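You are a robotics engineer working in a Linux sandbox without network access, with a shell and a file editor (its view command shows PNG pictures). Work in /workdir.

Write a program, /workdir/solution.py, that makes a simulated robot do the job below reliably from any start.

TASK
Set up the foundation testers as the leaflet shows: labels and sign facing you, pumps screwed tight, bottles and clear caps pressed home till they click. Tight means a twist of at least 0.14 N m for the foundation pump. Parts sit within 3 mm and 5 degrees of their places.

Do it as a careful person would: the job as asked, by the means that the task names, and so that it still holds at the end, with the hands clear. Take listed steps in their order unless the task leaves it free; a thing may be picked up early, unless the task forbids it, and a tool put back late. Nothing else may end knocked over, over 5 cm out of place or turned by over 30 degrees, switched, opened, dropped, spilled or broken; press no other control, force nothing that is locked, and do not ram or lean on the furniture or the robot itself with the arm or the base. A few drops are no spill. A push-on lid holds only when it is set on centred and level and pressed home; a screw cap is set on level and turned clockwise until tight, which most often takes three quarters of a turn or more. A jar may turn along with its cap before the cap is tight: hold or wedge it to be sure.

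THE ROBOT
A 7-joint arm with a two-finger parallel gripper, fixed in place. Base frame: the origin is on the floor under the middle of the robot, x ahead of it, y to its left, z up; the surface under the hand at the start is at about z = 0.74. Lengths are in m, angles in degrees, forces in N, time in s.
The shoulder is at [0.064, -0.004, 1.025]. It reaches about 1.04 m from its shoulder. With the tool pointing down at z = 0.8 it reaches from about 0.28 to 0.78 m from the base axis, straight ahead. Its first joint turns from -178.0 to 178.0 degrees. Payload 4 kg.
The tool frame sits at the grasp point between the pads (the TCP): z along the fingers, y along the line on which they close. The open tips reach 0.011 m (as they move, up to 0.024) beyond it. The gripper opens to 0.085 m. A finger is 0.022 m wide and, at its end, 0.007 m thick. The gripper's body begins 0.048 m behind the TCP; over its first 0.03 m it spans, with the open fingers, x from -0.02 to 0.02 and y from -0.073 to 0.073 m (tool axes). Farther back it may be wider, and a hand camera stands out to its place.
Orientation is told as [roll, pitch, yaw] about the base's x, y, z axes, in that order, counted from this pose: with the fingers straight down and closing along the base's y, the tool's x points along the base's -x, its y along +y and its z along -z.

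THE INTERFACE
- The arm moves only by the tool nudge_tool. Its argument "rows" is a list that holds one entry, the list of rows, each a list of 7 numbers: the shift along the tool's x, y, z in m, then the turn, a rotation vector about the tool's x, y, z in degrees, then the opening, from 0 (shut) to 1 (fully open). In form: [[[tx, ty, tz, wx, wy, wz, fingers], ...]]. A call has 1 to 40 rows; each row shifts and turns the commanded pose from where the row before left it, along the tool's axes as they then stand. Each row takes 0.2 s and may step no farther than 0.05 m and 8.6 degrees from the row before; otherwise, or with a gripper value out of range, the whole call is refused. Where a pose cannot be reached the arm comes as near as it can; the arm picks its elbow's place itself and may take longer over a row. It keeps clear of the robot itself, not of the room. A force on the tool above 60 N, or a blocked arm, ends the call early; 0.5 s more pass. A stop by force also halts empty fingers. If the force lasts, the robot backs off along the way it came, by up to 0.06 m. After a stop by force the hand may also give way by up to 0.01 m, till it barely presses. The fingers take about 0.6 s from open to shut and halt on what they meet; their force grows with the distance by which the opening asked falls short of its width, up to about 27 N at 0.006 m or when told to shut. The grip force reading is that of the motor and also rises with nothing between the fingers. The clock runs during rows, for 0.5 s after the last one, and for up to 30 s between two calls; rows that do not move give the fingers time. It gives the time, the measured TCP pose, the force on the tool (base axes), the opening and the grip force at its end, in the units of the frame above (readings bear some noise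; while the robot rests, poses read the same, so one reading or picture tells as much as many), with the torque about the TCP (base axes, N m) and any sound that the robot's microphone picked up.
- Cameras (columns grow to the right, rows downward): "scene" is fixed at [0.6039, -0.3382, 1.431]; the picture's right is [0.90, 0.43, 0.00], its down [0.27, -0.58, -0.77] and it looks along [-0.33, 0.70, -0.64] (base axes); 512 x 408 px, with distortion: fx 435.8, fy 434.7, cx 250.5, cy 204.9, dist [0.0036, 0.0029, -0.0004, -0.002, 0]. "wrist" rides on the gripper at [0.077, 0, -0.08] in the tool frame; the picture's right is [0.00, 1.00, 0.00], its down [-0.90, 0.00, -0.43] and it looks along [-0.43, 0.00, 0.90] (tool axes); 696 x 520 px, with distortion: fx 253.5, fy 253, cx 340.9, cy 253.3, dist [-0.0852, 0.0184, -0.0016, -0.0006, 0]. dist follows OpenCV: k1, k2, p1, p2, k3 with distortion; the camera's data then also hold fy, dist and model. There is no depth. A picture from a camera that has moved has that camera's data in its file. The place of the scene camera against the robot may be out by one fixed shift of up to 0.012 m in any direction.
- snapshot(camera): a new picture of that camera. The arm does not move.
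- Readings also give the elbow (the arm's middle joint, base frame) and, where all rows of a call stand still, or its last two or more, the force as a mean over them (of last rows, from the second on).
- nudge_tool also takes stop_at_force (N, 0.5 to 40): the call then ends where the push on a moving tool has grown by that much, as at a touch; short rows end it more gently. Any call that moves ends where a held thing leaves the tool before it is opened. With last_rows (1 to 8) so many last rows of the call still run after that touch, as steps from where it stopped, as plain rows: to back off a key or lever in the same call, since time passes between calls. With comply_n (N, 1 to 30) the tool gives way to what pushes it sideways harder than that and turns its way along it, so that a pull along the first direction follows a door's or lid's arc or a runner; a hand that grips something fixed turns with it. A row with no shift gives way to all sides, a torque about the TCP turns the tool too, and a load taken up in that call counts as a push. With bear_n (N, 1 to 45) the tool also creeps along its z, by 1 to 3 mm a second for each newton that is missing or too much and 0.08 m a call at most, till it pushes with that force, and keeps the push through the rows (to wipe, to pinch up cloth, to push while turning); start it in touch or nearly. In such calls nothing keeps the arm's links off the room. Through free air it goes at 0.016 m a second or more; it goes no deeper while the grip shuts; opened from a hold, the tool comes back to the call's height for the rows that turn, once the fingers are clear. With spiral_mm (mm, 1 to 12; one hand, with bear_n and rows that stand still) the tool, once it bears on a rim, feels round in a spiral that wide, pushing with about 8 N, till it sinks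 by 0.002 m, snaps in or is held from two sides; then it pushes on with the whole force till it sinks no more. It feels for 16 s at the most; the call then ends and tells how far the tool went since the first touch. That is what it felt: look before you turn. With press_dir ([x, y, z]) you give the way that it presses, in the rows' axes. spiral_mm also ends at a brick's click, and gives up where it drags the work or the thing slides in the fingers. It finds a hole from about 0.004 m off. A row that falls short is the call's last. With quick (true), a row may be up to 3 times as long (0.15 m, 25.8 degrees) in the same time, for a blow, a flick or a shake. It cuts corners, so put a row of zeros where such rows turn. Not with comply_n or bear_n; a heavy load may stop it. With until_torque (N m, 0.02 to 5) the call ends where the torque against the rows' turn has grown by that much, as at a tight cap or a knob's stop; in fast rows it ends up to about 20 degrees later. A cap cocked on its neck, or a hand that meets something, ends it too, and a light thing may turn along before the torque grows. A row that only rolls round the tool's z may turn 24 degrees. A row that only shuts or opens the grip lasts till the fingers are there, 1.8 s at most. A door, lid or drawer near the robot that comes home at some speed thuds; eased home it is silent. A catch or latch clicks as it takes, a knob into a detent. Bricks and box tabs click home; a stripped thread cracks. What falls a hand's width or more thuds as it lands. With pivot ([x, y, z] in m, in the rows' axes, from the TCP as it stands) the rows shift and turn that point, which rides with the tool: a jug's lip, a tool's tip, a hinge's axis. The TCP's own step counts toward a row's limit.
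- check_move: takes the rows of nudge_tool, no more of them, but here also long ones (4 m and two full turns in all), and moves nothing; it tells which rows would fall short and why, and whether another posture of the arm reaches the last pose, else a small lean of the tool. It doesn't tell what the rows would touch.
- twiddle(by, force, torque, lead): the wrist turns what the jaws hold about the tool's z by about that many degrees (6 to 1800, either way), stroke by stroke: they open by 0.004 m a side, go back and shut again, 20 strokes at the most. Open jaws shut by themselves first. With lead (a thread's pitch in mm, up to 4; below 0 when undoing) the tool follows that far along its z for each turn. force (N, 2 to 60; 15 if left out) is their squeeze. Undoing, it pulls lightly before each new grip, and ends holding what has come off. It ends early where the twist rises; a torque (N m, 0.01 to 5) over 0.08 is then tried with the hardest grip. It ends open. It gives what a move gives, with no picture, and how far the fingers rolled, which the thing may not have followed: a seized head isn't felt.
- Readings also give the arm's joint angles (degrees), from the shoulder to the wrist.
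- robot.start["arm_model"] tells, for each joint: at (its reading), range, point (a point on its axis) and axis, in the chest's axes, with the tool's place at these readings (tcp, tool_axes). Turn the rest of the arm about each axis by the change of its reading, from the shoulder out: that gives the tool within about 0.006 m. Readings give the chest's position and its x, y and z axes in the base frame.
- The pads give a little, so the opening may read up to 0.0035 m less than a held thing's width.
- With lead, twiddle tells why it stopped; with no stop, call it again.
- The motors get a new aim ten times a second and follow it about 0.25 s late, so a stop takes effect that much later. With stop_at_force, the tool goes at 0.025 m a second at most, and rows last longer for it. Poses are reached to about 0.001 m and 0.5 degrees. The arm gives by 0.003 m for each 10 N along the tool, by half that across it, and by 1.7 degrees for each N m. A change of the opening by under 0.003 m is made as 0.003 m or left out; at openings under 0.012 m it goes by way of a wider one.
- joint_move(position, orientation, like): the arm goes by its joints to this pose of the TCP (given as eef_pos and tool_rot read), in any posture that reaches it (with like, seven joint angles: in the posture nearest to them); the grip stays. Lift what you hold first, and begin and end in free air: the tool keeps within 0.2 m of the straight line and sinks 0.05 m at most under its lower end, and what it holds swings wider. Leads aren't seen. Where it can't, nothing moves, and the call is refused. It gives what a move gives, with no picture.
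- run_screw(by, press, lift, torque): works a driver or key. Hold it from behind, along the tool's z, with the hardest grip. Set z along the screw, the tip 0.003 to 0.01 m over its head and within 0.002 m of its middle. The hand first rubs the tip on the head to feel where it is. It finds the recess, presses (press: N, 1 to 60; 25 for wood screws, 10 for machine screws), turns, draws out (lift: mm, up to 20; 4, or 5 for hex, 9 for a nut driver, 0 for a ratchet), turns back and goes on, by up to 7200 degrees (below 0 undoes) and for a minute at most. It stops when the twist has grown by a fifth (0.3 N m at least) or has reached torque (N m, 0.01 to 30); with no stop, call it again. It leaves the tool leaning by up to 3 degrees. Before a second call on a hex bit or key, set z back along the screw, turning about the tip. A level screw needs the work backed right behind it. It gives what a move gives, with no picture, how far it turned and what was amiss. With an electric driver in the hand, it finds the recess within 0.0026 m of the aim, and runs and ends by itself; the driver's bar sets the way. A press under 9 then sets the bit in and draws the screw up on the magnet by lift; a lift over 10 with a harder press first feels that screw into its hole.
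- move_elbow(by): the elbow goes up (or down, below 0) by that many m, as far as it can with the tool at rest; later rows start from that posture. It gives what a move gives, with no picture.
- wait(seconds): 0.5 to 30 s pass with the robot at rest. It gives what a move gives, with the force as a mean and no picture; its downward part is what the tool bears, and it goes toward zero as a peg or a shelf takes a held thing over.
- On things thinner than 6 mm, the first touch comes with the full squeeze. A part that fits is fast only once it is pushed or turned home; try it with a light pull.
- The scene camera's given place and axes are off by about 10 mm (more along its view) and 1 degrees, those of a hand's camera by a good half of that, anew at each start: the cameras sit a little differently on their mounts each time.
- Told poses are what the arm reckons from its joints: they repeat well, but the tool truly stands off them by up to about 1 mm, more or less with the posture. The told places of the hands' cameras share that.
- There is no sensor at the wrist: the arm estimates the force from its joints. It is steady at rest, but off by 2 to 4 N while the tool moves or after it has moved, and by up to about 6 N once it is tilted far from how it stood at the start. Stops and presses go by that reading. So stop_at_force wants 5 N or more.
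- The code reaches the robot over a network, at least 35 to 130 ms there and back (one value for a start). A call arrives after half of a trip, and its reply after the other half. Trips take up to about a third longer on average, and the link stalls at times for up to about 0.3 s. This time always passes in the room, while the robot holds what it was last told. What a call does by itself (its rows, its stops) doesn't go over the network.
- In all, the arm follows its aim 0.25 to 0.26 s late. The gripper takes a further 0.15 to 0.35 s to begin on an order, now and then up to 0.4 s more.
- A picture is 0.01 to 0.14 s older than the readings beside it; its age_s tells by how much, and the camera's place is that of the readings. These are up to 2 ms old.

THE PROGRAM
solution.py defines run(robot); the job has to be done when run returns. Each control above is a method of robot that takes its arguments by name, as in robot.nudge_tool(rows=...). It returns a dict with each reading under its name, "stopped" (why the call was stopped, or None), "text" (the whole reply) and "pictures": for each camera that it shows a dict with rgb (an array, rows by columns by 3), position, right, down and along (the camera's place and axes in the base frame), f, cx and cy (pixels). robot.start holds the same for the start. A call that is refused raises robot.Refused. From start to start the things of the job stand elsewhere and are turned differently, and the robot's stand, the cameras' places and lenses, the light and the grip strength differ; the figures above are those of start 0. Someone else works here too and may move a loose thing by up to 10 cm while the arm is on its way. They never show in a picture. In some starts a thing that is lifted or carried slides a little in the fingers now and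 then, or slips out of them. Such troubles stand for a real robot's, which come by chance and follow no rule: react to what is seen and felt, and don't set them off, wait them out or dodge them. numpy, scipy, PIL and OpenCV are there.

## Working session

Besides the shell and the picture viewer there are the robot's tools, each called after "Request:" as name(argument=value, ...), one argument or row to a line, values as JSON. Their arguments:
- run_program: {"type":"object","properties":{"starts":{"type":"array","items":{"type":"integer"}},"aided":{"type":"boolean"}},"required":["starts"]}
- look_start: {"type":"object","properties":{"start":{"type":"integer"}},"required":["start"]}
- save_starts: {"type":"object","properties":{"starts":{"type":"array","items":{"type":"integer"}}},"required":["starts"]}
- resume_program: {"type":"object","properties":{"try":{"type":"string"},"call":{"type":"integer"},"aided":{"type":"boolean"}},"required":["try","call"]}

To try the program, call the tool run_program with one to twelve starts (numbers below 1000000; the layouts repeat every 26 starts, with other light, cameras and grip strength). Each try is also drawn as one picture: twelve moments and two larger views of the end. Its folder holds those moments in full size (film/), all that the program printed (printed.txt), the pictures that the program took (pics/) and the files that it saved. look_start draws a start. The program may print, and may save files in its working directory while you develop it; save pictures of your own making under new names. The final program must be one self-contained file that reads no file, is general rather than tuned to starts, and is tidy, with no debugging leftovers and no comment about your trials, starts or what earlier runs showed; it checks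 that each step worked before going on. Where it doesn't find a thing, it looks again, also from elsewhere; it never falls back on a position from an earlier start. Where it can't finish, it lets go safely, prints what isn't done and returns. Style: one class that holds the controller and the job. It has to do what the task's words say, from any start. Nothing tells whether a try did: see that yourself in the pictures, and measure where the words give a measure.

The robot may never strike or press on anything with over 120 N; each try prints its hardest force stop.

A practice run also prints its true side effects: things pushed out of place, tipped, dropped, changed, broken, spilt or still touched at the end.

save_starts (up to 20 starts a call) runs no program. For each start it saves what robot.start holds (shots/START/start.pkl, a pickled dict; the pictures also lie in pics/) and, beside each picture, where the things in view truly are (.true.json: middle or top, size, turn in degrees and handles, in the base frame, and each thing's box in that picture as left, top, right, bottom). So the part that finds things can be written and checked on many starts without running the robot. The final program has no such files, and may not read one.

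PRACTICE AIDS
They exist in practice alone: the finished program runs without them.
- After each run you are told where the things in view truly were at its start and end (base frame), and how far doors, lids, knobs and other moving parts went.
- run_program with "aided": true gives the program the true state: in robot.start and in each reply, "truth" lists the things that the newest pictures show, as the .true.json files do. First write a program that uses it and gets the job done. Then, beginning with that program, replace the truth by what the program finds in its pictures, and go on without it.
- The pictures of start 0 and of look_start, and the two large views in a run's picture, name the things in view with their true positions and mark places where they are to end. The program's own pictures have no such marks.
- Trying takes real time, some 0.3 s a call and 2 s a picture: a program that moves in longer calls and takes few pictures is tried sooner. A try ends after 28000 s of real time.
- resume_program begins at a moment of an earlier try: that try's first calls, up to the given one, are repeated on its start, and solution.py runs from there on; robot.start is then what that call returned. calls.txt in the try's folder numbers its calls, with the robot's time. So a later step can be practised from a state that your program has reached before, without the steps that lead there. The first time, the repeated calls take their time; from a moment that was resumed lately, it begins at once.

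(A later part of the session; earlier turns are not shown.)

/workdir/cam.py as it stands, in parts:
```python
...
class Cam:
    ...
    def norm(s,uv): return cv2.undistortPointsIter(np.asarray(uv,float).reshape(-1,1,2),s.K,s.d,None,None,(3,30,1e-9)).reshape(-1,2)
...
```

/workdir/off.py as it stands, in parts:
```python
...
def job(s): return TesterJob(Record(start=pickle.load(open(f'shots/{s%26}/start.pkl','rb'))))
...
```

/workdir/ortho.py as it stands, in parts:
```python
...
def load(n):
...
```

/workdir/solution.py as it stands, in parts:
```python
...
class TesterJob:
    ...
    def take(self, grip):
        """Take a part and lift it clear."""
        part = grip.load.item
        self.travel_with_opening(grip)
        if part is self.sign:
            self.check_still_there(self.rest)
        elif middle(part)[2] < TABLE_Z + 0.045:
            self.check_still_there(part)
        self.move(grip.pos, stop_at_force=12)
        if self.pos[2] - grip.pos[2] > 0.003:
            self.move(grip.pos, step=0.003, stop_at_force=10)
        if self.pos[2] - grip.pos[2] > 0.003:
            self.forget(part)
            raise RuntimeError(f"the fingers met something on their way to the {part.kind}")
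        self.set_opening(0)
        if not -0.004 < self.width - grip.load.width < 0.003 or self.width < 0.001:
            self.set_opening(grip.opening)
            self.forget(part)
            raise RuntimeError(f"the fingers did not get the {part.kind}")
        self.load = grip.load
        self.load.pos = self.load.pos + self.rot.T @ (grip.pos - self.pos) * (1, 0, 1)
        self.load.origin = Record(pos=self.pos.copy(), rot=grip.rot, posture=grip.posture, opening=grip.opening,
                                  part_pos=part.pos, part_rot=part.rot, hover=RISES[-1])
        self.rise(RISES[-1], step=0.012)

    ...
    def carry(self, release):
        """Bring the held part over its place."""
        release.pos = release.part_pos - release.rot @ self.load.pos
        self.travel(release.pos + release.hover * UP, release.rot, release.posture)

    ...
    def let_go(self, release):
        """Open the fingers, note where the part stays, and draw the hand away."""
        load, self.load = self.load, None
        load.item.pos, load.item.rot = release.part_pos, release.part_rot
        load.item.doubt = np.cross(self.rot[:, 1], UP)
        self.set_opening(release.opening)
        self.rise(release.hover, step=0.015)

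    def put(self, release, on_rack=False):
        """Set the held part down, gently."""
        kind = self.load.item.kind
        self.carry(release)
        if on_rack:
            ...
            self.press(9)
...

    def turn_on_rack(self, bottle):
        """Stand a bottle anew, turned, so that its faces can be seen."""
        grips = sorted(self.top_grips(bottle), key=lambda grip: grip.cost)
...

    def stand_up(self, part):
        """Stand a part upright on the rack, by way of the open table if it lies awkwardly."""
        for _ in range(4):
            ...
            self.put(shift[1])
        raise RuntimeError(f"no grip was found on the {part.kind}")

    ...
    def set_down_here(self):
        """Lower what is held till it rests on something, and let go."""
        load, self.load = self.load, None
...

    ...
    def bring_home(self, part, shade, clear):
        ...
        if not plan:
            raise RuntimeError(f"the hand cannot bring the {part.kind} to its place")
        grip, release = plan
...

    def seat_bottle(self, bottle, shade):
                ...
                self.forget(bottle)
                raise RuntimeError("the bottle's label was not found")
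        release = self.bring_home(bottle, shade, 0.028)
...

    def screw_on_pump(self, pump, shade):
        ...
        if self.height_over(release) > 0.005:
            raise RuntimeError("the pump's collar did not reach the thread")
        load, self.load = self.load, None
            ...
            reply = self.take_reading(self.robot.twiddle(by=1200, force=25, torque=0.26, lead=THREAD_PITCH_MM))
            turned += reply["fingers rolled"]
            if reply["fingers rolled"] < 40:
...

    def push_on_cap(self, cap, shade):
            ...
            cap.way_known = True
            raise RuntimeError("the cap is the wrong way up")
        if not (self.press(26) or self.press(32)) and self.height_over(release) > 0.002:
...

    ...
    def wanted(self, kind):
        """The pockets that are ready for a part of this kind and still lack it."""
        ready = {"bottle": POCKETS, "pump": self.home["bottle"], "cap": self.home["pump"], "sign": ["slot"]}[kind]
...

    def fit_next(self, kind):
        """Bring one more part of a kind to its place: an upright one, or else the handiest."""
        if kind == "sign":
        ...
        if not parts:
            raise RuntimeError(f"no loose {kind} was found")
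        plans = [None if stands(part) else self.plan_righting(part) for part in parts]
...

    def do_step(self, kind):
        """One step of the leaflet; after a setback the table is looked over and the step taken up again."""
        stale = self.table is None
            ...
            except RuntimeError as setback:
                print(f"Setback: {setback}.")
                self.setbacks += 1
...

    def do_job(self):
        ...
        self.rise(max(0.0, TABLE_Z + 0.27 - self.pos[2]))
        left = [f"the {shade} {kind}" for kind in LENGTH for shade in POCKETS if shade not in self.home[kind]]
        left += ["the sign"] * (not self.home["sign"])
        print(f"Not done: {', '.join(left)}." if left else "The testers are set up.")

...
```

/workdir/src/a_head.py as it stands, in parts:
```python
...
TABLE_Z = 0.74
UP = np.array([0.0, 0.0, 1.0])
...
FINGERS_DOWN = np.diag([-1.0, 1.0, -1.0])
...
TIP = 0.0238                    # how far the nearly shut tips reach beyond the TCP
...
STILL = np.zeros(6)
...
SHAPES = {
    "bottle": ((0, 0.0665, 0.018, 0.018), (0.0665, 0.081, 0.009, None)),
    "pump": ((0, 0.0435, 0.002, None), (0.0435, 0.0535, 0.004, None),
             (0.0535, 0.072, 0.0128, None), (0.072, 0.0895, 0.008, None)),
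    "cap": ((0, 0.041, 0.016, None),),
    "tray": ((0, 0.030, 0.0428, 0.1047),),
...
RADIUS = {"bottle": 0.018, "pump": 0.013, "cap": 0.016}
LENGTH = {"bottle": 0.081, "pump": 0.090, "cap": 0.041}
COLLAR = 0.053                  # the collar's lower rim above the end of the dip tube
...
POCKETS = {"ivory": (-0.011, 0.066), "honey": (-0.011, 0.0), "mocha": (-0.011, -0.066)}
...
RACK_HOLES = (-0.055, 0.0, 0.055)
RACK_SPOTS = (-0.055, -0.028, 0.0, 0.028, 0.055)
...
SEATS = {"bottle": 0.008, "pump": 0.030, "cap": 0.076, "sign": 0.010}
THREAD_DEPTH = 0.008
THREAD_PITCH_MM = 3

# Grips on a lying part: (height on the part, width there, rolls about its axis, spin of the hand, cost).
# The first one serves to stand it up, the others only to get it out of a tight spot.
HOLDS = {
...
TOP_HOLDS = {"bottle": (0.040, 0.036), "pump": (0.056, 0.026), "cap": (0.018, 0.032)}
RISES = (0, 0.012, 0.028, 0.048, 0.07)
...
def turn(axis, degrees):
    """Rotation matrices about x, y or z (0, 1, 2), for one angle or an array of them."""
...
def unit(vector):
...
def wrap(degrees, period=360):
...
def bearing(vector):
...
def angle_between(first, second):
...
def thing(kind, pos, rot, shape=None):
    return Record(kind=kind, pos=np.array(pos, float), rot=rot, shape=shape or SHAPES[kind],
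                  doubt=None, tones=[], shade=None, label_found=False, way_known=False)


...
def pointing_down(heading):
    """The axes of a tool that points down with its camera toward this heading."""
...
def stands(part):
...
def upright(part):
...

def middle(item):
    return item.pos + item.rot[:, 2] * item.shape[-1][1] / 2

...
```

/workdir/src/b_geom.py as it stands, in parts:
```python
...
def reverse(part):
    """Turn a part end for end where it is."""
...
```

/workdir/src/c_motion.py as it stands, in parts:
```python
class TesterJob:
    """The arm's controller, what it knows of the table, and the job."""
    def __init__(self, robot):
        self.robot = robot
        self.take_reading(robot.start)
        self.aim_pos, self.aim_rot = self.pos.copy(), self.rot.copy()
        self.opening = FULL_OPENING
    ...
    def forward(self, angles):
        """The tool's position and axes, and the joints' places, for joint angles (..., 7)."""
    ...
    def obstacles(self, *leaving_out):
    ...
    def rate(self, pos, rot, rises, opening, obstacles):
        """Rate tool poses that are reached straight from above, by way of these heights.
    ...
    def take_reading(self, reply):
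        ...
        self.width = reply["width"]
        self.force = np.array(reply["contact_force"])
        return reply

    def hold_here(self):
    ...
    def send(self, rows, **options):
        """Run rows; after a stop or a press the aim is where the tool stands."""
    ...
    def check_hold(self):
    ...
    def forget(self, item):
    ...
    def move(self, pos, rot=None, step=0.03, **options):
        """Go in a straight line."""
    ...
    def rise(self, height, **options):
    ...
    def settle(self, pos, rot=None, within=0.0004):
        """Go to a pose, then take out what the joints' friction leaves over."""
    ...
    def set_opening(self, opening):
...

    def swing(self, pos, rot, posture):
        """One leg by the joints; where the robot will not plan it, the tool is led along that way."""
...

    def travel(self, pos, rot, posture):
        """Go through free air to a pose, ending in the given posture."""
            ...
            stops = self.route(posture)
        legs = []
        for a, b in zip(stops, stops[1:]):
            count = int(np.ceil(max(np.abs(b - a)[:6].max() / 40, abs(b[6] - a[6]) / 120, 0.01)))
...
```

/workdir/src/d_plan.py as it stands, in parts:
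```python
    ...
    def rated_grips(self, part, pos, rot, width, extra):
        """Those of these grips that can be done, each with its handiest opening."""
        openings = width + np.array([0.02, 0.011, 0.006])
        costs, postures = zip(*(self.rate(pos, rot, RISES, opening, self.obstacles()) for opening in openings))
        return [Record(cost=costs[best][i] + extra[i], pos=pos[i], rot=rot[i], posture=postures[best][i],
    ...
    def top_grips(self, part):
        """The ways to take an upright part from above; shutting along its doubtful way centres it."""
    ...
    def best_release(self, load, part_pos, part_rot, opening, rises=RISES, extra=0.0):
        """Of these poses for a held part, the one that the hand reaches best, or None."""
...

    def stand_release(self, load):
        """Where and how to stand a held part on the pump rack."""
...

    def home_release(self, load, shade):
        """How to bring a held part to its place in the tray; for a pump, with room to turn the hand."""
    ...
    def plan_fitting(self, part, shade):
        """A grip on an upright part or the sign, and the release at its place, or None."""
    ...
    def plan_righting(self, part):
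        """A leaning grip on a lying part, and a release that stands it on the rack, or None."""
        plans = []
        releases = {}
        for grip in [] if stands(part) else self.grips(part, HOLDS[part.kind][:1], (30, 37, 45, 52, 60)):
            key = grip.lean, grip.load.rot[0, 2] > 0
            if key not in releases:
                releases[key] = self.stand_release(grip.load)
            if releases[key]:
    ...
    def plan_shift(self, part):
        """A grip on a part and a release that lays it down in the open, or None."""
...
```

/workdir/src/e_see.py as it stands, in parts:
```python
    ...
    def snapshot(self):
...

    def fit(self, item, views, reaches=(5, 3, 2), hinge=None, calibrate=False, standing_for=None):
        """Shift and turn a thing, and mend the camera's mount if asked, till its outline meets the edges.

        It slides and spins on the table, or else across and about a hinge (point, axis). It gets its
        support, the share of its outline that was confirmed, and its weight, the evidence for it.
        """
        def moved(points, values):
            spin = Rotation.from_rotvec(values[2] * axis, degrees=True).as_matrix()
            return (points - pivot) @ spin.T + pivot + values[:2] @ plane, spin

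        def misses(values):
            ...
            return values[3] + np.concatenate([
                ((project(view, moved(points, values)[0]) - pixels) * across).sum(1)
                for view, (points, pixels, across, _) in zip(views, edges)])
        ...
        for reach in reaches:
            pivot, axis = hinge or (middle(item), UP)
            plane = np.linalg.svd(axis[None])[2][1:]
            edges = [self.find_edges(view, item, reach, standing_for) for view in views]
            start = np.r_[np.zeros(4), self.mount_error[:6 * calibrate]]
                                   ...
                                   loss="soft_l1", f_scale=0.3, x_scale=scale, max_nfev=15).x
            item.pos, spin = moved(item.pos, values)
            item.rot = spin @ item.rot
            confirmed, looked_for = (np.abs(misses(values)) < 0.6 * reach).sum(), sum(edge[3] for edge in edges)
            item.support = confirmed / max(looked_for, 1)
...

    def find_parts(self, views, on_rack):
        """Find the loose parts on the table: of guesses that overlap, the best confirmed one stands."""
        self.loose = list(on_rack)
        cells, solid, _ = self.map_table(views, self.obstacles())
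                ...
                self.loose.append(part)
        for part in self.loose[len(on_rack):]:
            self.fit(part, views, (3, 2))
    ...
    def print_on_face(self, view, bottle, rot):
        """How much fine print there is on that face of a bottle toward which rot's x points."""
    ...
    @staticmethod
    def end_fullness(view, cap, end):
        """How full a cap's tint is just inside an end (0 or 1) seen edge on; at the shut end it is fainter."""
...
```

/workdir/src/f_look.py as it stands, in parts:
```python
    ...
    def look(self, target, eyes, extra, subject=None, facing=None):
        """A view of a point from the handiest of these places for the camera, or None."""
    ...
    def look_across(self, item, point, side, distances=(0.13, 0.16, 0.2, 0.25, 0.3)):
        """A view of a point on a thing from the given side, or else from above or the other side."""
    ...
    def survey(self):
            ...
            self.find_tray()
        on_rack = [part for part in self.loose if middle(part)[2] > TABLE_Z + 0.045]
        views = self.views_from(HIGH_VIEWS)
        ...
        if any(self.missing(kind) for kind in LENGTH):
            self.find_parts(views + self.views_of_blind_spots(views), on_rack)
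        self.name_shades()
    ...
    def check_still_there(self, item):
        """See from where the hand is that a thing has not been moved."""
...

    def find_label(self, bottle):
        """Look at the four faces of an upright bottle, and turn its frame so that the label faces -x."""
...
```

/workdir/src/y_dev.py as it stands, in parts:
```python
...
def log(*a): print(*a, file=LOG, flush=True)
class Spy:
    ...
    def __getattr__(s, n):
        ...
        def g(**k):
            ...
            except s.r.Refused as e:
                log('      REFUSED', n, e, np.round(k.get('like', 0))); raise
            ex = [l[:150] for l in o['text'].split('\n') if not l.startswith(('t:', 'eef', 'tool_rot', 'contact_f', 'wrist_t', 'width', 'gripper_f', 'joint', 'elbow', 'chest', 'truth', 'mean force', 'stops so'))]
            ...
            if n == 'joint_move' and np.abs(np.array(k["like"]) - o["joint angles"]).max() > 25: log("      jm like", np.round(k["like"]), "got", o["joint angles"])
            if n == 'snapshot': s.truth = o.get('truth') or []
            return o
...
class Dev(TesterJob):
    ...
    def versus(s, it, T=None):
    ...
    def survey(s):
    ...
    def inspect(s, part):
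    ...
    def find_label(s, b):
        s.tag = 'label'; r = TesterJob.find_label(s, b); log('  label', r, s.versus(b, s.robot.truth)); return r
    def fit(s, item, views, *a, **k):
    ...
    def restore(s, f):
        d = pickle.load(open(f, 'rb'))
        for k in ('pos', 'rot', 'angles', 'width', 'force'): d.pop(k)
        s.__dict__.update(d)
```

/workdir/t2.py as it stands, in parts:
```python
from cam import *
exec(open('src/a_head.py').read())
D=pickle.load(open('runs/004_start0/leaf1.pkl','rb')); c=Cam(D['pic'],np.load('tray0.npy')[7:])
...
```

View /workdir/v/a.png

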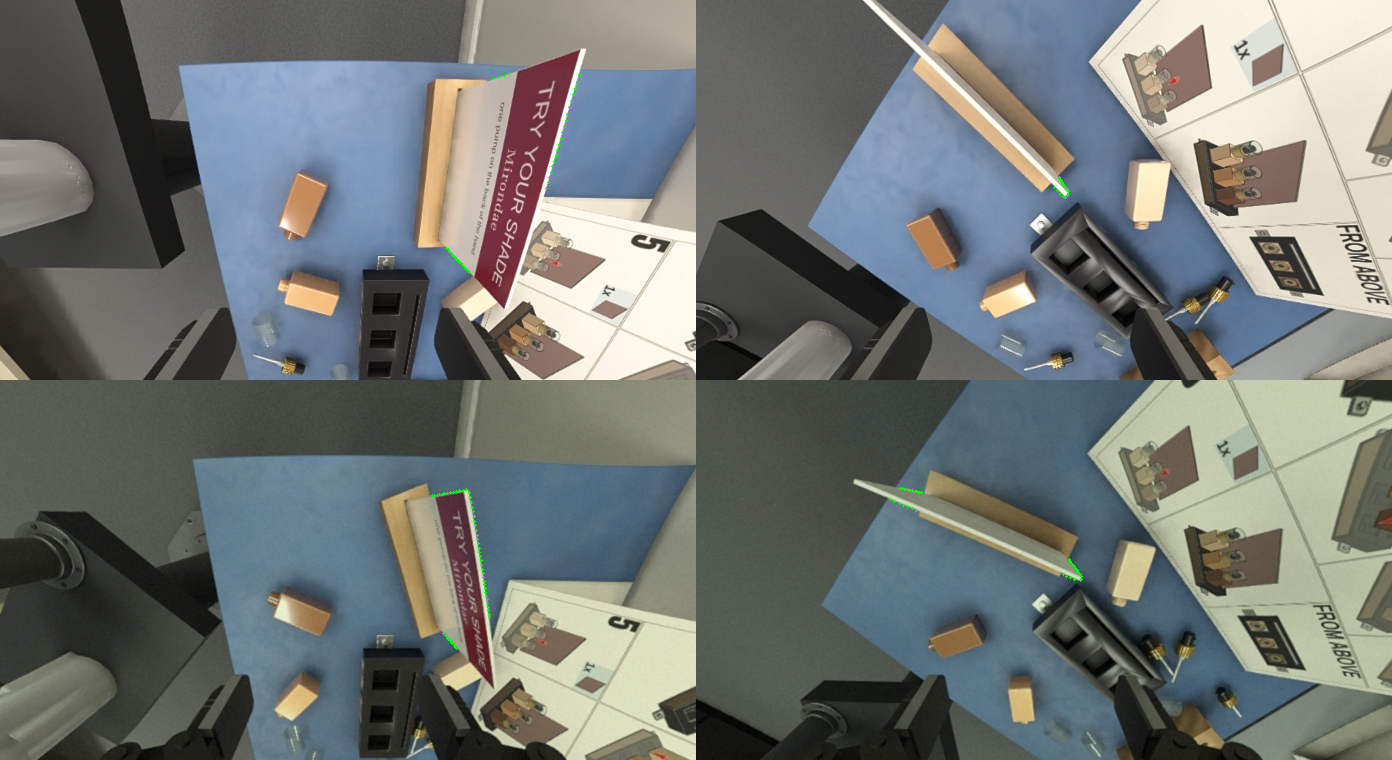

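```bash
cd /workdir && tail -32 runs/019_start0/printed.txt | cut -c1-220; ls start0 start0/pics; python3 - <<'EOF'
from off import *
for run in ('023_start26','023_start27'):
    S=sorted(glob.glob(f'runs/{run}/state*.pkl')); J=job(int(run[-2:])); J.__dict__.update(pickle.load(open(S[-1],'rb')))
    d=pickle.load(open(sorted(glob.glob(f'runs/{run}/v*left.pkl'))[-1],'rb'))
    for t in d['truth']:
        if 'sign' in t['name'] or 'bottle' in t['name']: print(run,t['name'],((t['centre']-J.tray.pos)@J.tray.rot*1000).round(1),t['tilt'],t.get('foot_top_z'))
EOF
```

```text
[0.9052 0.6398]
      jm like [  57   42    0   59    0   79 -101] [0.3832 0.4922 0.9709] got [  58   42    2   59   -1   79 -101] 67.4
      jm like [  67   54    0   40    0   86 -112] [0.312  0.602  0.9458] got [  68   54    3   40   -2   86 -111] 69.0
    s_hover {'name': 'tester sign', 'centre': [0.312, 0.602, 0.824], 'yaw': -45.0, 'tilt': 1, 'foot_top_z': [0.744, 0.904]}
shut t 74.0 [0.3118 0.6022 0.8979] [  67   55    0   46    0   79 -112] F [-0.5, -0.7, 0.7] T [0.15, 0.15, -0.09] w 0.0028 21.9 ['mean force: [0.1, -0.45, 0.38]']
    s_shut {'name': 'tester sign', 'centre': [0.312, 0.602, 0.824], 'yaw': -45.0, 'tilt': 0, 'foot_top_z': [0.744, 0.904]}
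up t 75.8 [0.3119 0.602  0.9483] [  67   54    1   40    0   87 -112] F [1.0, -1.0, -0.8] T [0.23, 0.21, 0.18] w 0.0028 22.1 []
    s_up {'name': 'tester sign', 'centre': [0.313, 0.602, 0.874], 'yaw': -45.0, 'tilt': 0, 'foot_top_z': [0.794, 0.954]}
0.07746070153047012
      jm like [ 46  33   0  71   0  76 -91] [0.433  0.384  0.9938] got [ 46  33   1  71   0  76 -90] 78.2
over t 78.2 [0.4328 0.384  0.994 ] [ 46  33   1  71   0  76 -90] F [0.6, 1.0, -1.3] T [0.15, 0.0, 0.01] w 0.0028 21.4 []
    s_over {'name': 'tester sign', 'centre': [0.433, 0.384, 0.92], 'yaw': -45.0, 'tilt': 0, 'foot_top_z': [0.84, 1.0]}
0 0 d [ -0.0249  -0.3163 -19.8   ] [0.1 0.4 0.9] [ 0.0303 -0.0007  0.09  ] -45.0 0 [0.75, 0.91]
1 0 d [  0.6823  -0.3163 -19.6   ] [ 0.3 -0.3  0.5] [ 0.0317 -0.0007  0.09  ] -45.0 1 [0.75, 0.91]
2 0 d [ 2.3793 -0.4577  0.    ] [-0.1  0.4  1. ] [ 0.0331 -0.0007  0.11  ] -45.0 0 [0.77, 0.93]
3 0 d [3.44   0.1787 0.2   ] [-0.7  1.3  1. ] [ 0.0345 -0.0007  0.11  ] -45.0 0 [0.77, 0.93]
-1 0 d [ -1.2976   0.2494 -19.8   ] [-1.1  0.7  0.5] [ 0.0296 -0.      0.09  ] -45.0 0 [0.75, 0.91]
-2 0 d [ -1.5805   0.2494 -19.9   ] [0.6 0.6 1.3] [ 0.0296 -0.      0.09  ] -45.0 0 [0.75, 0.91]
-3 0 d [ -2.8533  -0.3163 -19.7   ] [1.9 0.7 1.1] [ 0.0289 -0.0007  0.09  ] -45.0 1 [0.75, 0.91]
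0 1 d [  0.258    0.3908 -19.8   ] [-0.2  0.2  0.5] [ 0.031 -0.     0.09 ] -45.0 0 [0.75, 0.91]
0 2 d [-0.0249  1.5222 -2.1   ] [ 1.6 -0.3 -0.1] [0.0303 0.0007 0.108 ] -45.0 0 [0.767, 0.928]
0 3 d [ 0.6823  3.5021 -0.2   ] [ 1.5 -0.6 -0.2] [0.0317 0.0035 0.11  ] -45.0 0 [0.769, 0.93]
0 -1 d [  0.1166  -1.3062 -19.2   ] [-0.4  1.4  1.4] [ 0.031  -0.0014  0.09  ] -45.0 0 [0.75, 0.911]
0 -2 d [ -0.3784  -1.6598 -19.3   ] [-1.5  2.7  2.2] [ 0.031  -0.0014  0.091 ] -45.0 0 [0.75, 0.911]
0 -3 d [-0.0249 -2.8619 -0.1   ] [0.4 0.1 1.1] [ 0.031  -0.0029  0.11  ] -45.0 0 [0.77, 0.93]
0 0 d [ -0.4491  -0.1749 -19.4   ] [ 1.   0.5 -0.1] [ 0.031 -0.     0.09 ] -45.0 0 [0.75, 0.911]
in t 185.5 [0.433  0.3842 0.9214] [ 47  36   3  79  -2  65 -89] F [-0.6, -0.1, 0.5] T [-0.14, -0.04, -0.01] w 0.0028 21.9 ["stopped in row 6: the force on the tool changed by as much as was asked; the commanded pose now 
    s_in {'name': 'tester sign', 'centre': [0.433, 0.384, 0.847], 'yaw': -45.0, 'tilt': 0, 'foot_top_z': [0.767, 0.928]}
    s_end {'name': 'tester sign', 'centre': [0.435, 0.385, 0.83], 'yaw': -45.0, 'tilt': 3, 'foot_top_z': [0.75, 0.91]}
start0:
pics

start0/pics:
000_scene.json
000_scene.png
000_wrist.json
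000_wrist.png
023_start26 tester sign [29.8 -0.1 90. ] 1 [0.75, 0.91]
023_start26 square ivory bottle [   3.7 -381.9   18. ] 90 [0.74, 0.776]
023_start26 square honey bottle [-9.8 -0.1 50. ] 0 [0.749, 0.83]
023_start26 square mocha bottle [ -9.9 -66.5  49. ] 0 [0.748, 0.829]
023_start26 sign rest [ 99.4 238.8  13. ] 0 [0.74, 0.766]
023_start27 tester sign [33.3 -0.4 90. ] 1 [0.75, 0.91]
023_start27 square ivory bottle [-10.7  65.7  50. ] 0 [0.749, 0.83]
023_start27 square honey bottle [-10.7  -0.3  49. ] 0 [0.748, 0.829]
023_start27 square mocha bottle [-10.8 -66.3  49. ] 0 [0.748, 0.829]
023_start27 sign rest [ 46.3 239.6  13. ] 0 [0.74, 0.766]
```

```bash
cd /workdir && cp -r src src_023 && python3 - <<'EOF'
def sub(p, a, b, n=1):
    s=open(p).read(); assert s.count(a)>=1, (p,a); open(p,'w').write(s.replace(a,b) if n==0 else s.replace(a,b,n))
# ---- motion
p='src/c_motion.py'
s=open(p).read()
i=s.index("    def swing(self"); j=s.index("    def travel(self")
s=s[:i]+'''    def swing(self, start, posture, pose=None):
        """One leg by the joints; a leg that the robot will not plan is taken in halves."""
        pos, rot = pose or self.forward(posture)[:2]
        told = Rotation.from_matrix(rot @ FINGERS_DOWN).as_euler("xyz", degrees=True)
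        try:
            self.take_reading(self.robot.joint_move(
                position=pos.tolist(), orientation=told.tolist(), like=posture.tolist()))
            self.aim_pos, self.aim_rot = pos, rot
        except self.robot.Refused:
            if np.abs(posture - start).max() > 8:
                self.swing(start, (start + posture) / 2)
                return self.swing((start + posture) / 2, posture, pose)
            self.move(pos, rot, step=0.015)
        if self.reply["stopped"]:
            self.hold_here()
        self.check_hold()
        if np.linalg.norm(self.pos - pos) > 0.008 or angle_between(self.rot, rot) > 3:
            raise RuntimeError("the arm did not get where it was sent")

'''+s[j:]
i=s.index("        legs = []\n")
s=s[:i]+'''        way = stops[:1]
        for a, b in zip(stops, stops[1:]):
            count = int(np.ceil(max(np.abs(b - a)[:6].max() / 40, abs(b[6] - a[6]) / 120, 0.01)))
            way += list(np.linspace(a, b, count + 1)[1:])
        for start, end in zip(way, way[1:-1]):
            self.swing(start, end)
        self.swing(way[-2], posture, (pos, rot))
'''
open(p,'w').write(s)
sub(p,"        self.robot = robot\n","        self.robot = robot\n        self.clicked = False\n")
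sub(p,"""        self.force = np.array(reply["contact_force"])
""","""        heard = [line for line in reply.get("text", "").splitlines() if line.startswith("heard")]
        self.clicked |= any("snap" in line or "click" in line for line in heard)
""")
# ---- head
p='src/a_head.py'
sub(p,"""THREAD_DEPTH = 0.008
""","""# How far above that a part meets the mouth of its hole: on the tray or bottle, and in the rack or rest.
MOUTHS = {"bottle": 0.022, "pump": 0.059, "cap": 0.036, "sign": 0.020}
PARKING_MOUTHS = {"pump": COLLAR, "sign": 0.022}
# Where to feel for a hole, in mm along the way a part can slide in the fingers and across it.
PROBES = {
    "pump": ((0, 0), (5, 0), (-5, 0), (0, 4), (0, -4), (10, 0), (-10, 0), (15, 0), (-15, 0)),
    "sign": tuple(sorted(product(np.arange(-10, 10.1, 2.5), (0, 2.5, -2.5)),
                         key=lambda probe: np.hypot(probe[0], 2 * probe[1]))),
}
THREAD_DEPTH = 0.008
""")
sub(p,"label_found=False, ","")
sub(p,'''def middle(item):''','''def on_rack(part):
    return middle(part)[2] > TABLE_Z + 0.045


def middle(item):''')
# ---- see
p='src/e_see.py'
sub(p,"reaches=(5, 3, 2), hinge=None, calibrate","reaches=(5, 3, 2), calibrate")
sub(p,"""        It slides and spins on the table, or else across and about a hinge (point, axis). It gets its
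        support, the share of its outline that was confirmed, and its weight, the evidence for it.
""","""        It gets its support, the share of its outline that was confirmed, and its weight, the evidence for it.
""")
sub(p,"""            spin = Rotation.from_rotvec(values[2] * axis, degrees=True).as_matrix()
            return (points - pivot) @ spin.T + pivot + values[:2] @ plane, spin
""","""            return (points - pivot) @ turn(2, values[2]).T + pivot + (values[0], values[1], 0)
""")
sub(p,"moved(points, values)[0])","moved(points, values))")
sub(p,"""            pivot, axis = hinge or (middle(item), UP)
            plane = np.linalg.svd(axis[None])[2][1:]
""","""            pivot = middle(item)
""")
sub(p,"""            item.pos, spin = moved(item.pos, values)
            item.rot = spin @ item.rot
""","""            item.pos, item.rot = moved(item.pos, values), turn(2, values[2]) @ item.rot
""")
sub(p,"def find_parts(self, views, on_rack):","def find_parts(self, views, parked):")
sub(p,"self.loose = list(on_rack)","self.loose = list(parked)")
sub(p,"self.loose[len(on_rack):]","self.loose[len(parked):]")
# ---- look
p='src/f_look.py'
sub(p,"on_rack = [part for part in self.loose if middle(part)[2] > TABLE_Z + 0.045]","parked = [part for part in self.loose if on_rack(part)]")
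sub(p,"views, on_rack)","views, parked)")
sub(p,"views), on_rack)","views), parked)")
s=open(p).read(); i=s.index("    def find_label(self")
s=s[:i]+'''    def look_round(self, part):
        """Look at an upright part from four sides, to settle where it stands; gives the views."""
        sides = part.rot @ turn(2, np.arange(0, 360, 90))
        sides = sides[np.argsort(wrap(bearing(sides[..., 0]) - bearing(part.pos)))]
        heading, slant, distance = np.array(list(product((0, -18, 18), (45, 55, 35), (0.12, 0.15, 0.19)))).T
        ways = distance[:, None] * (turn(2, heading) @ turn(1, slant))[..., 2]
        extra = np.abs(heading) / 30 + np.abs(slant - 48) / 15 + 25 * distance
        targets = part.pos + sides @ (RADIUS[part.kind], 0, max(0.02, LENGTH[part.kind] - 0.046 + 0.03 * (part.kind == "pump")))
        views = [self.look(target, target + ways @ rot.T, extra, part) for target, rot in zip(targets, sides)]
        views = [view for view in views if view]
        seen = thing(part.kind, part.pos, part.rot)
        if views and self.fit(seen, views, (25, 16, 8, 5, 3), standing_for=part).weight < -8:
            self.forget(part)
            raise RuntimeError(f"the {part.kind} does not stand where it was left")
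        if views and seen.weight > 8:
            part.pos, part.rot = seen.pos, seen.rot
        return views

    def find_label(self, bottle):
        """Look at the faces of an upright bottle, and turn its frame so that the label faces -x."""
        views = self.look_round(bottle)
        faces = bottle.rot @ turn(2, np.arange(0, 360, 90))
        scores = np.full(len(faces), np.nan)
        for view in views:
            face = (faces[..., 0] @ (view.pos - bottle.pos)).argmax()
            scores[face] = self.print_on_face(view, bottle, faces[face])
        blank = np.sort(scores[np.isfinite(scores)])[:-1]
        if len(blank) < 2 or np.nanmax(scores) < max(0.01, 1.5 * blank.max()):
            return False
        bottle.rot = faces[np.nanargmax(scores)] @ turn(2, 180)
        return True

    def inspect_sign(self):
        """Look at both ends of the sign from near by, to settle where it stands in its rest."""
        front, length = -self.sign.rot[:, 0], self.sign.rot[:, 1] * SHAPES["sign"][0][3]
        views = [self.look_across(self.sign, self.sign.pos + end * length + 0.05 * UP, side * front, (0.2, 0.24, 0.3))
                 for end, side in ((1, 1), (1, -1), (-1, -1), (-1, 1))]
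        views = [view for view in views if view]
        if not views or self.fit(self.sign, views, (12, 8, 5, 3)).weight < 0:
            raise RuntimeError("the sign is not where it was seen")
'''
open(p,'w').write(s)
# ---- plan
p='src/d_plan.py'
sub(p,"np.array([0.02, 0.011, 0.006])\n        costs","np.array([0.04, 0.02, 0.011, 0.006])\n        costs")
s=open(p).read(); i=s.index("    def stand_release(self"); j=s.index("    def home_release(self")
s=s[:i]+'''    def rack_places(self, part):
        """The free places on the pump rack where this part could stand, and what a grip from above costs there."""
        pump = part.kind == "pump"
        rot = pointing_down(np.arange(0, 360, 30))
        height, width = TOP_HOLDS[part.kind]
        places = []
        for x in RACK_HOLES if pump else RACK_SPOTS:
            place = self.rack.pos + self.rack.rot @ (x, 0, self.rack.shape[0][1] - COLLAR * pump)
            if all(np.linalg.norm((middle(other) - place)[:2]) > 0.05
                   for other in self.loose if other is not part and on_rack(other)):
                pos = np.tile(place + (height + TIP) * UP, (len(rot), 1))
                cost = np.sort(self.rate(pos, rot, RISES, width + 0.02, self.obstacles(part))[0])[len(rot) // 2]
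                places += [(place, cost)] * int(np.isfinite(cost))
        return places

    def stand_release(self, load, places):
        """Where and how to stand a held part on the pump rack, or None."""
        if not places:
            return None
        spins = np.arange(0, 360, 15.0)
        pos, cost = (np.repeat(values, len(spins), 0) for values in zip(*places))
        return self.best_release(load, pos, np.tile(turn(2, spins), (len(places), 1, 1)), load.width + 0.018,
                                 RISES if load.item.kind == "pump" else RISES[:-1], cost - cost.min())

'''+s[j:]
s=s.replace("""        releases = {}
        for grip in [] if""","""        releases = {}
        places = self.rack_places(part)
        for grip in [] if""").replace("self.stand_release(grip.load)","self.stand_release(grip.load, places)")
open(p,'w').write(s)
EOF
cat > src/g_job.py <<'EOF'

    # ---------------------------------------------------------------- handling

    def take(self, grip):
        """Take a part and lift it clear."""
        part = grip.load.item
        if grip.opening > self.opening:
            self.set_opening(grip.opening)
        self.travel(grip.pos + RISES[-1] * UP, grip.rot, grip.posture)
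        if grip.opening < self.opening:
            self.set_opening(grip.opening)
        if part is self.sign or not on_rack(part):
            self.check_still_there(self.rest if part is self.sign else part)
        self.move(grip.pos, stop_at_force=12)
        if self.pos[2] - grip.pos[2] > 0.003:
            self.move(grip.pos, step=0.003, stop_at_force=10)
        if self.pos[2] - grip.pos[2] > 0.003:
            raise RuntimeError(f"the fingers met something on their way to the {part.kind}")
        self.set_opening(0)
        if not -0.004 < self.width - grip.load.width < 0.003 or self.width < 0.001:
            self.set_opening(grip.opening)
            raise RuntimeError(f"the fingers did not get the {part.kind}")
        self.load = grip.load
        self.load.pos = self.load.pos + self.rot.T @ (grip.pos - self.pos) * (1, 0, 1)
        self.load.origin = Record(pos=self.pos.copy(), rot=grip.rot, posture=grip.posture, opening=grip.opening,
                                  part_pos=part.pos, part_rot=part.rot, hover=RISES[-1])
        self.rise(RISES[-1], step=0.012)

    def carry(self, release):
        """Bring the held part over its place."""
        release.pos = release.part_pos - release.rot @ self.load.pos
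        self.travel(release.pos + release.hover * UP, release.rot, release.posture)

    def height_over(self, release):
        return self.pos[2] - release.pos[2]

    def feel_down(self, release, height):
        """Lower the held part to a height over its place, or till it meets something; gives its height."""
        for _ in range(2):
            goal = np.r_[self.aim_pos[:2], release.pos[2] + height]
            if not self.move(goal, step=0.003, stop_at_force=6)["stopped"] or self.height_over(release) < 0.003:
                break
        return self.height_over(release)

    def feel_into(self, release, mouth):
        """Lower a pump's dip tube or the sign's edge into a hole, feeling about for its mouth."""
        kind = self.load.item.kind
        across = unit(self.rot[:, 1] * (1, 1, 0))
        inside = max(mouth - 0.022, 0.004)
        for probe in PROBES[kind]:
            shift = 0.001 * (probe[0] * np.cross(across, UP) + probe[1] * across)
            self.settle(release.pos + shift + (mouth + 0.01) * UP)
            if self.feel_down(release, inside) < inside + 0.004:
                break
            self.rise(mouth + 0.01 - self.height_over(release), step=0.015)
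        else:
            raise RuntimeError(f"the {kind} did not find its hole")
        if kind == "pump":
            self.move(release.pos + 0.01 * UP, step=0.003, stop_at_force=8)

    def press(self, force, **options):
        self.send([STILL] * 15, bear_n=force, **options)

    def let_go(self, release):
        """Open the fingers, note where the part stays, and draw the hand away."""
        load, self.load = self.load, None
        load.item.pos, load.item.rot = release.part_pos, release.part_rot
        load.item.doubt = np.cross(self.rot[:, 1], UP)
        self.set_opening(release.opening)
        self.rise(release.hover, step=0.015)

    def put(self, release):
        """Set the held part down, gently."""
        kind = self.load.item.kind
        self.carry(release)
        if release.part_pos[2] > TABLE_Z + 0.05 or (kind == "pump" and release.part_rot[2, 2] > 0.5):
            self.check_still_there(self.rack)
        if kind in PARKING_MOUTHS and release.part_rot[2, 2] > 0.5:
            self.feel_into(release, PARKING_MOUTHS[kind])
        else:
            self.settle(release.pos + 0.018 * UP)
        if not -0.01 < self.feel_down(release, -0.012) < 0.017:
            raise RuntimeError(f"the {kind} did not come down where it should")
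        self.let_go(release)

    def turn_on_rack(self, bottle):
        """Stand a bottle anew, turned, so that its faces can be seen."""
        grips = sorted(self.top_grips(bottle), key=lambda grip: grip.cost)
        release = grips and self.stand_release(grips[0].load, self.rack_places(bottle))
        if release:
            self.take(grips[0])
            self.put(release)

    def stand_up(self, part):
        """Stand a part upright on the rack, by way of the open table if it lies awkwardly."""
        for _ in range(4):
            self.inspect(part)
            if upright(part):
                return
            plan = self.plan_righting(part)
            shift = (not plan or plan[0].cost > 8) and self.plan_shift(part)
            if plan and (not shift or plan[0].cost < shift[0].cost + 3):
                self.take(plan[0])
                return self.put(plan[1])
            neighbours = [other for other in self.loose if other is not part and not stands(other)
                          and np.linalg.norm(middle(other) - middle(part)) < 0.1]
            shift = shift or next(filter(None, map(self.plan_shift, neighbours)), None)
            if not shift:
                break
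            self.take(shift[0])
            self.put(shift[1])
        raise RuntimeError(f"no grip was found on the {part.kind}")

    def recover(self):
        """After a setback: put back what is held and draw the hand away."""
        if self.load:
            try:
                self.rise(np.clip(TABLE_Z + 0.24 - self.pos[2], 0, RISES[-1]), step=0.015)
                self.put(self.load.origin)
            except RuntimeError:
                self.set_down_here()
        self.hold_here()
        self.rise(np.clip(TABLE_Z + 0.22 - self.pos[2], 0, 0.08), stop_at_force=20)

    def set_down_here(self):
        """Lower what is held till it rests on something, and let go."""
        load, self.load = self.load, None
        if load:
            self.move(np.r_[self.aim_pos[:2], TABLE_Z + 0.025], step=0.004, stop_at_force=7)
            self.set_opening(load.width + 0.02)
            self.forget(load.item)

    # ---------------------------------------------------------------- the job

    def bring_home(self, part, shade):
        """Take an upright part or the sign and hold it over its seat."""
        plan = self.plan_fitting(part, shade)
        if not plan:
            raise RuntimeError(f"the hand cannot bring the {part.kind} to its place")
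        grip, release = plan
        self.take(grip)
        self.carry(release)
        self.clicked = False
        return release

    def click_home(self, release):
        """Press the held part home till it clicks; if the grip does not serve, the finger tips press on its top."""
        part = self.load.item
        if self.height_over(release) > 0.012:
            self.press(24, spiral_mm=5)
        if not self.clicked:
            if self.height_over(release) > 0.012:
                raise RuntimeError(f"the {part.kind} did not find its seat")
            self.press(26)
        self.let_go(release)
        if not self.clicked:
            self.set_opening(0)
            self.move(part.pos + (LENGTH[part.kind] + TIP + 0.002) * UP, stop_at_force=10)
            self.press(36)
            self.rise(0.03)
        if not self.clicked:
            raise RuntimeError(f"the {part.kind} did not click home")

    def seat_bottle(self, bottle, shade):
        if not self.find_label(bottle):
            self.turn_on_rack(bottle)
            if not self.find_label(bottle):
                raise RuntimeError("the bottle's label was not found")
        release = self.bring_home(bottle, shade)
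        self.settle(release.pos + (MOUTHS["bottle"] + 0.012) * UP)
        self.feel_down(release, 0.003)
        self.click_home(release)

    def twist(self, degrees, **options):
        """Turn the pump by the wrist's strokes; gives how far the fingers rolled."""
        lead = THREAD_PITCH_MM * np.sign(degrees)
        reply = self.take_reading(self.robot.twiddle(by=degrees, force=25, lead=float(lead), **options))
        self.hold_here()
        return abs(reply["fingers rolled"])

    def screw_on_pump(self, pump, shade):
        release = self.bring_home(pump, shade)
        self.feel_into(release, MOUTHS["pump"])
        if self.feel_down(release, -0.003) > 0.004:
            self.press(9, spiral_mm=4)
        if self.height_over(release) > 0.012:
            raise RuntimeError("the pump's collar did not reach the thread")
        self.set_opening(self.load.width + 0.008)
        self.settle(release.pos)
        self.set_opening(0)
        self.press(5)
        load, self.load = self.load, None
        rolls = [self.twist(1200, torque=PUMP_TORQUE)]
        while rolls[-1] > 40 and len(rolls) < 4:
            rolls.append(self.twist(360, torque=PUMP_TORQUE))
        self.load = load
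        if rolls[-1] > 40 or sum(rolls) < 200:
            self.twist(-1200)
            self.set_opening(0)
            raise RuntimeError("the pump did not screw tight")
        release.part_pos = release.part_pos - THREAD_DEPTH * UP
        self.let_go(release)

    def push_on_cap(self, cap, shade):
        release = self.bring_home(cap, shade)
        self.settle(release.pos + (MOUTHS["cap"] + 0.012) * UP)
        if self.feel_down(release, 0.003) > MOUTHS["cap"] - 0.005:
            self.rise(0.02, step=0.01)
            self.put(self.load.origin)
            reverse(cap)
            raise RuntimeError("the cap is the wrong way up")
        self.click_home(release)

    def set_up_sign(self):
        self.inspect_sign()
        release = self.bring_home(self.sign, None)
        self.feel_into(release, MOUTHS["sign"])
        self.move(self.aim_pos + SIGN_LEAN * self.tray.rot[:, 0])
        if abs(self.feel_down(release, -0.008)) > 0.006:
            raise RuntimeError("the sign did not go down into its slot")
        self.let_go(release)
        self.home["sign"].append("slot")

    def wanted(self, kind):
        """The pockets that are ready for a part of this kind and still lack it."""
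        ready = {"bottle": POCKETS, "pump": self.home["bottle"], "cap": self.home["pump"], "sign": ["slot"]}[kind]
        return [shade for shade in ready if shade not in self.home[kind]]

    def fit_next(self, kind):
        """Bring one more part of a kind to its place: an upright one, or else the handiest."""
        if kind == "sign":
            return self.set_up_sign()
        parts = [part for part in self.loose if part.kind == kind]
        if not parts:
            raise RuntimeError(f"no loose {kind} was found")
        plans = [None if stands(part) else self.plan_righting(part) for part in parts]
        costs = [-1 if stands(part) else plan[0].cost if plan else 50 + self.chance.random()
                 for part, plan in zip(parts, plans)]
        part = parts[np.argmin(costs)]
        if not upright(part) or not on_rack(part):
            self.stand_up(part)
        elif kind != "bottle":
            self.look_round(part)
        shade = part.shade or self.wanted(kind)[0]
        {"bottle": self.seat_bottle, "pump": self.screw_on_pump, "cap": self.push_on_cap}[kind](part, shade)
        self.forget(part)
        self.fitted.append(part)
        self.home[kind].append(shade)

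    def do_step(self, kind):
        """One step of the leaflet; after a setback the table is looked over and the step taken up again."""
        stale = self.table is None
        self.setbacks = 0
        while self.wanted(kind) and self.setbacks < 6:
            try:
                if stale:
                    self.survey()
                    stale = False
                self.fit_next(kind)
                self.setbacks = 0
            except (RuntimeError, self.robot.Refused) as setback:
                print(f"Setback: {setback}.")
                self.setbacks += 1
                stale = True
                self.recover()

    def do_job(self):
        for kind in self.home:
            self.do_step(kind)
        self.rise(max(0.0, TABLE_Z + 0.27 - self.pos[2]))
        left = [f"the {shade} {kind}" for kind in LENGTH for shade in POCKETS if shade not in self.home[kind]]
        left += ["the sign"] * (not self.home["sign"])
        print(f"Not done: {', '.join(left)}." if left else "The testers are set up.")
EOF
python3 - <<'EOF'
p='/workdir/src/a_head.py'; s=open(p).read()
s=s.replace("THREAD_PITCH_MM = 3\n","THREAD_PITCH_MM = 3\nPUMP_TORQUE = 0.26\nSIGN_LEAN = 0.002               # the sign is left against the slot's rear wall, so that it cannot topple\n")
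open(p,'w').write(s)
p='/workdir/src/y_dev.py'; s=open(p).read()
s=s.replace("for k in ('pos', 'rot', 'angles', 'width', 'force'): d.pop(k)","for k in ('pos', 'rot', 'angles', 'width', 'force'): d.pop(k, 0)")
s=s.replace("""    def end_fullness""","""    def look_round(s, part):
        s.tag = 'round'; v = TesterJob.look_round(s, part); log('  round #%d n=%d' % (s.robot.n, len(v)), s.versus(part, s.robot.truth)); return v
    def inspect_sign(s):
        s.tag = 'sign'; log('  sign before', s.versus(s.sign)); TesterJob.inspect_sign(s); log('  sign seen #%d' % s.robot.n, s.versus(s.sign, s.robot.truth))
    def end_fullness""")
s=s.replace("s.tag = 'label'; r =","r =")
s=s.replace("""                log('      REFUSED'""","""                s.n -= 1; log('      REFUSED'""")
s=s.replace("            if n == 'snapshot': s.truth","            if 'heard' in o['text'] and n == 'snapshot': log('      heard', o['text'][-80:])\n            if n == 'snapshot': s.truth")
open(p,'w').write(s)
EOF
cat > x10.py <<'EOF'
def run(robot):
    J=Dev(robot); J.survey(); J.do_step('sign')
    def rep(tag):
        J.robot.wait(seconds=4); J.snapshot()
        for t in J.robot.truth:
            if 'tester sign' in t['name']: log('RESULT',tag,((t['centre']-J.tray.pos)@J.tray.rot*1000).round(1),t['tilt'],t.get('foot_top_z'))
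    rep('left')
    top=J.aim_pos.copy()
    for side in (-1,1):
        J.set_opening(0.04); J.move(top-0.06*UP); J.move(J.aim_pos+side*0.028*J.tray.rot[:,0],step=0.003,stop_at_force=5); J.move(top-0.06*UP); J.move(top); rep('pushed %d'%side)
EOF
./build.sh x10.py; grep -n "self.force\|middle(part)\[2\]\|0.045" src/[a-x]*.py
```

```text
src/a_head.py:154:    return middle(part)[2] > TABLE_Z + 0.045
src/e_see.py:8:        masks = np.split(fingers[fingers[:, 2] > -0.045], 2) + ([self.load_balls(self.load)] if self.load else [])
src/e_see.py:47:        seen = slopes > 0.045 * level
```

Request:
run_program(
  starts=[28,48,49,50],
  aided=true,
)

```text
start 28: the program ran to its end; ended at 141 s after 74 calls; force stops 0; side effects: none; picture: runs/027_start28/film.png
truly, at the start (base frame, m): tester sign middle [0.454, 0.531, 0.824], turned -45.0 degrees; square ivory bottle middle [0.52, 0.424, 0.758], turned 153.0 degrees; foundation pump middle [0.66, 0.22, 0.753], turned -54.0 degrees; clear pump cap middle [0.395, 0.484, 0.756], turned -111.0 degrees; square honey bottle middle [0.605, 0.386, 0.758], turned -124.0 degrees; foundation pump middle [0.617, -0.038, 0.753], turned -72.0 degrees; clear pump cap middle [0.445, 0.184, 0.756], turned 89.0 degrees; square mocha bottle middle [0.346, 0.344, 0.758], turned 65.0 degrees; foundation pump middle [0.497, 0.097, 0.753], turned 137.0 degrees; clear pump cap middle [0.398, 0.296, 0.756], turned -142.0 degrees; sign rest middle [0.453, 0.53, 0.753], turned -45.0 degrees; leaflet middle [0.727, 0.466, 0.873], turned -45.0 degrees; pump rack middle [0.693, 0.099, 0.771], turned -45.0 degrees
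truly, at the end (base frame, m): tester sign middle [0.577, 0.315, 0.83], turned -45.0 degrees; square ivory bottle middle [0.52, 0.424, 0.758], turned 153.0 degrees; foundation pump middle [0.66, 0.22, 0.753], turned -54.0 degrees; clear pump cap middle [0.395, 0.484, 0.756], turned -111.0 degrees; square honey bottle middle [0.605, 0.386, 0.758], turned -124.0 degrees; foundation pump middle [0.617, -0.038, 0.753], turned -72.0 degrees; clear pump cap middle [0.445, 0.184, 0.756], turned 89.0 degrees; square mocha bottle middle [0.346, 0.344, 0.758], turned 65.0 degrees; foundation pump middle [0.497, 0.097, 0.753], turned 137.0 degrees; clear pump cap middle [0.398, 0.296, 0.756], turned -142.0 degrees; leaflet middle [0.727, 0.466, 0.873], turned -45.0 degrees; pump rack middle [0.693, 0.099, 0.771], turned -45.0 degrees; sign rest middle [0.454, 0.532, 0.753], turned -45.0 degrees

start 48: the program ran to its end; ended at 136 s after 68 calls; force stops 0; side effects: none; picture: runs/027_start48/film.png
truly, at the start (base frame, m): tester sign middle [0.337, 0.41, 0.824], turned -74.0 degrees; square ivory bottle middle [0.326, 0.241, 0.758], turned -103.0 degrees; foundation pump middle [0.647, 0.148, 0.753], turned -66.0 degrees; clear pump cap middle [0.231, 0.352, 0.756], turned 129.0 degrees; square honey bottle middle [0.486, 0.04, 0.758], turned 125.0 degrees; foundation pump middle [0.757, 0.054, 0.753], turned -57.0 degrees; clear pump cap middle [0.532, 0.104, 0.756], turned 92.0 degrees; square mocha bottle middle [0.187, 0.27, 0.758], turned -172.0 degrees; foundation pump middle [0.516, 0.384, 0.753], turned -141.0 degrees; clear pump cap middle [0.583, 0.309, 0.756], turned 153.0 degrees; sign rest middle [0.335, 0.41, 0.753],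 turned -74.0 degrees
truly, at the end (base frame, m): tester sign middle [0.541, 0.28, 0.83], turned -45.0 degrees; square ivory bottle middle [0.326, 0.241, 0.758], turned -103.0 degrees; foundation pump middle [0.647, 0.148, 0.753], turned -66.0 degrees; clear pump cap middle [0.231, 0.352, 0.756], turned 129.0 degrees; square honey bottle middle [0.486, 0.04, 0.758], turned 125.0 degrees; foundation pump middle [0.757, 0.054, 0.753], turned -57.0 degrees; clear pump cap middle [0.532, 0.104, 0.756], turned 92.0 degrees; square mocha bottle middle [0.187, 0.27, 0.758], turned -172.0 degrees; foundation pump middle [0.516, 0.384, 0.753], turned -141.0 degrees; clear pump cap middle [0.583, 0.309, 0.756], turned 153.0 degrees; leaflet middle [0.734, 0.361, 0.873], turned -46.0 degrees; pump rack middle [0.658, 0.064, 0.771], turned -45.0 degrees; sign rest middle [0.337, 0.41, 0.753], turned -74.0 degrees

start 49: the program ran to its end; ended at 141 s after 74 calls; force stops 0; side effects: none; picture: runs/027_start49/film.png
truly, at the start (base frame, m): tester sign middle [0.418, 0.635, 0.824], turned -46.0 degrees; square ivory bottle middle [0.234, 0.558, 0.758], turned -52.0 degrees; foundation pump middle [0.417, 0.274, 0.753], turned -160.0 degrees; clear pump cap middle [0.34, 0.592, 0.756], turned -143.0 degrees; square honey bottle middle [0.396, 0.415, 0.758], turned 117.0 degrees; foundation pump middle [0.598, 0.385, 0.753], turned -28.0 degrees; clear pump cap middle [0.315, 0.426, 0.756], turned -49.0 degrees; square mocha bottle middle [0.57, 0.478, 0.758], turned -67.0 degrees; foundation pump middle [0.798, 0.305, 0.753], turned -112.0 degrees; clear pump cap middle [0.188, 0.483, 0.756], turned 99.0 degrees; pump rack middle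 [0.622, 0.24, 0.771], turned -45.0 degrees; grooved post middle [0.66, 0.013, 0.834], turned -45.0 degrees; grooved post middle [0.716, 0.07, 0.834], turned -45.0 degrees; bulb and post rack middle [0.713, 0.016, 0.755], turned -45.0 degrees; globe bulb middle [0.735, -0.005, 0.782], turned -45.0 degrees; globe bulb middle [0.688, -0.052, 0.782], turned -45.0 degrees
truly, at the end (base frame, m): tester sign middle [0.506, 0.456, 0.83], turned -45.0 degrees; square ivory bottle middle [0.234, 0.558, 0.758], turned -52.0 degrees; foundation pump middle [0.417, 0.274, 0.753], turned -160.0 degrees; clear pump cap middle [0.34, 0.592, 0.756], turned -143.0 degrees; square honey bottle middle [0.396, 0.415, 0.758], turned 117.0 degrees; foundation pump middle [0.598, 0.385, 0.753], turned -28.0 degrees; clear pump cap middle [0.315, 0.426, 0.756], turned -49.0 degrees; square mocha bottle middle [0.57, 0.478, 0.758], turned -67.0 degrees; foundation pump middle [0.798, 0.305, 0.753], turned -112.0 degrees; clear pump cap middle [0.188, 0.483, 0.756], turned 99.0 degrees; leaflet middle [0.668, 0.591, 0.873], turned -46.0 degrees; sign rest middle [0.418, 0.636, 0.753], turned -46.0 degrees; pump rack middle [0.622, 0.24, 0.771], turned -45.0 degrees

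start 50: the program ran to its end; ended at 193 s after 93 calls; force stops 0; side effects: none; picture: runs/027_start50/film.png
truly, at the start (base frame, m): tester sign middle [0.418, 0.637, 0.824], turned -45.0 degrees; square ivory bottle middle [0.449, 0.722, 0.758], turned -14.0 degrees; foundation pump middle [0.479, 0.234, 0.753], turned -97.0 degrees; clear pump cap middle [0.402, 0.53, 0.756], turned -69.0 degrees; square honey bottle middle [0.319, 0.492, 0.758], turned -111.0 degrees; foundation pump middle [0.594, 0.182, 0.753], turned -46.0 degrees; clear pump cap middle [0.381, 0.411, 0.756], turned -2.0 degrees; square mocha bottle middle [0.541, 0.506, 0.758], turned 150.0 degrees; foundation pump middle [0.72, 0.317, 0.753], turned 3.0 degrees; clear pump cap middle [0.575, 0.261, 0.756], turned -25.0 degrees; sign rest middle [0.417, 0.636, 0.753], turned -45.0 degrees
truly, at the end (base frame, m): tester sign middle [0.541, 0.421, 0.83], turned -45.0 degrees; square ivory bottle middle [0.449, 0.722, 0.758], turned -14.0 degrees; foundation pump middle [0.479, 0.234, 0.753], turned -97.0 degrees; clear pump cap middle [0.402, 0.53, 0.756], turned -69.0 degrees; square honey bottle middle [0.319, 0.492, 0.758], turned -111.0 degrees; foundation pump middle [0.594, 0.182, 0.753], turned -46.0 degrees; clear pump cap middle [0.381, 0.411, 0.756], turned -2.0 degrees; square mocha bottle middle [0.541, 0.506, 0.758], turned 150.0 degrees; foundation pump middle [0.72, 0.317, 0.753], turned 3.0 degrees; clear pump cap middle [0.575, 0.261, 0.756], turned -25.0 degrees; leaflet middle [0.689, 0.579, 0.873], turned -46.0 degrees; pump rack middle [0.635, 0.16, 0.771], turned -54.0 degrees; sign rest middle [0.419, 0.638, 0.753], turned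 -45.0 degrees
```

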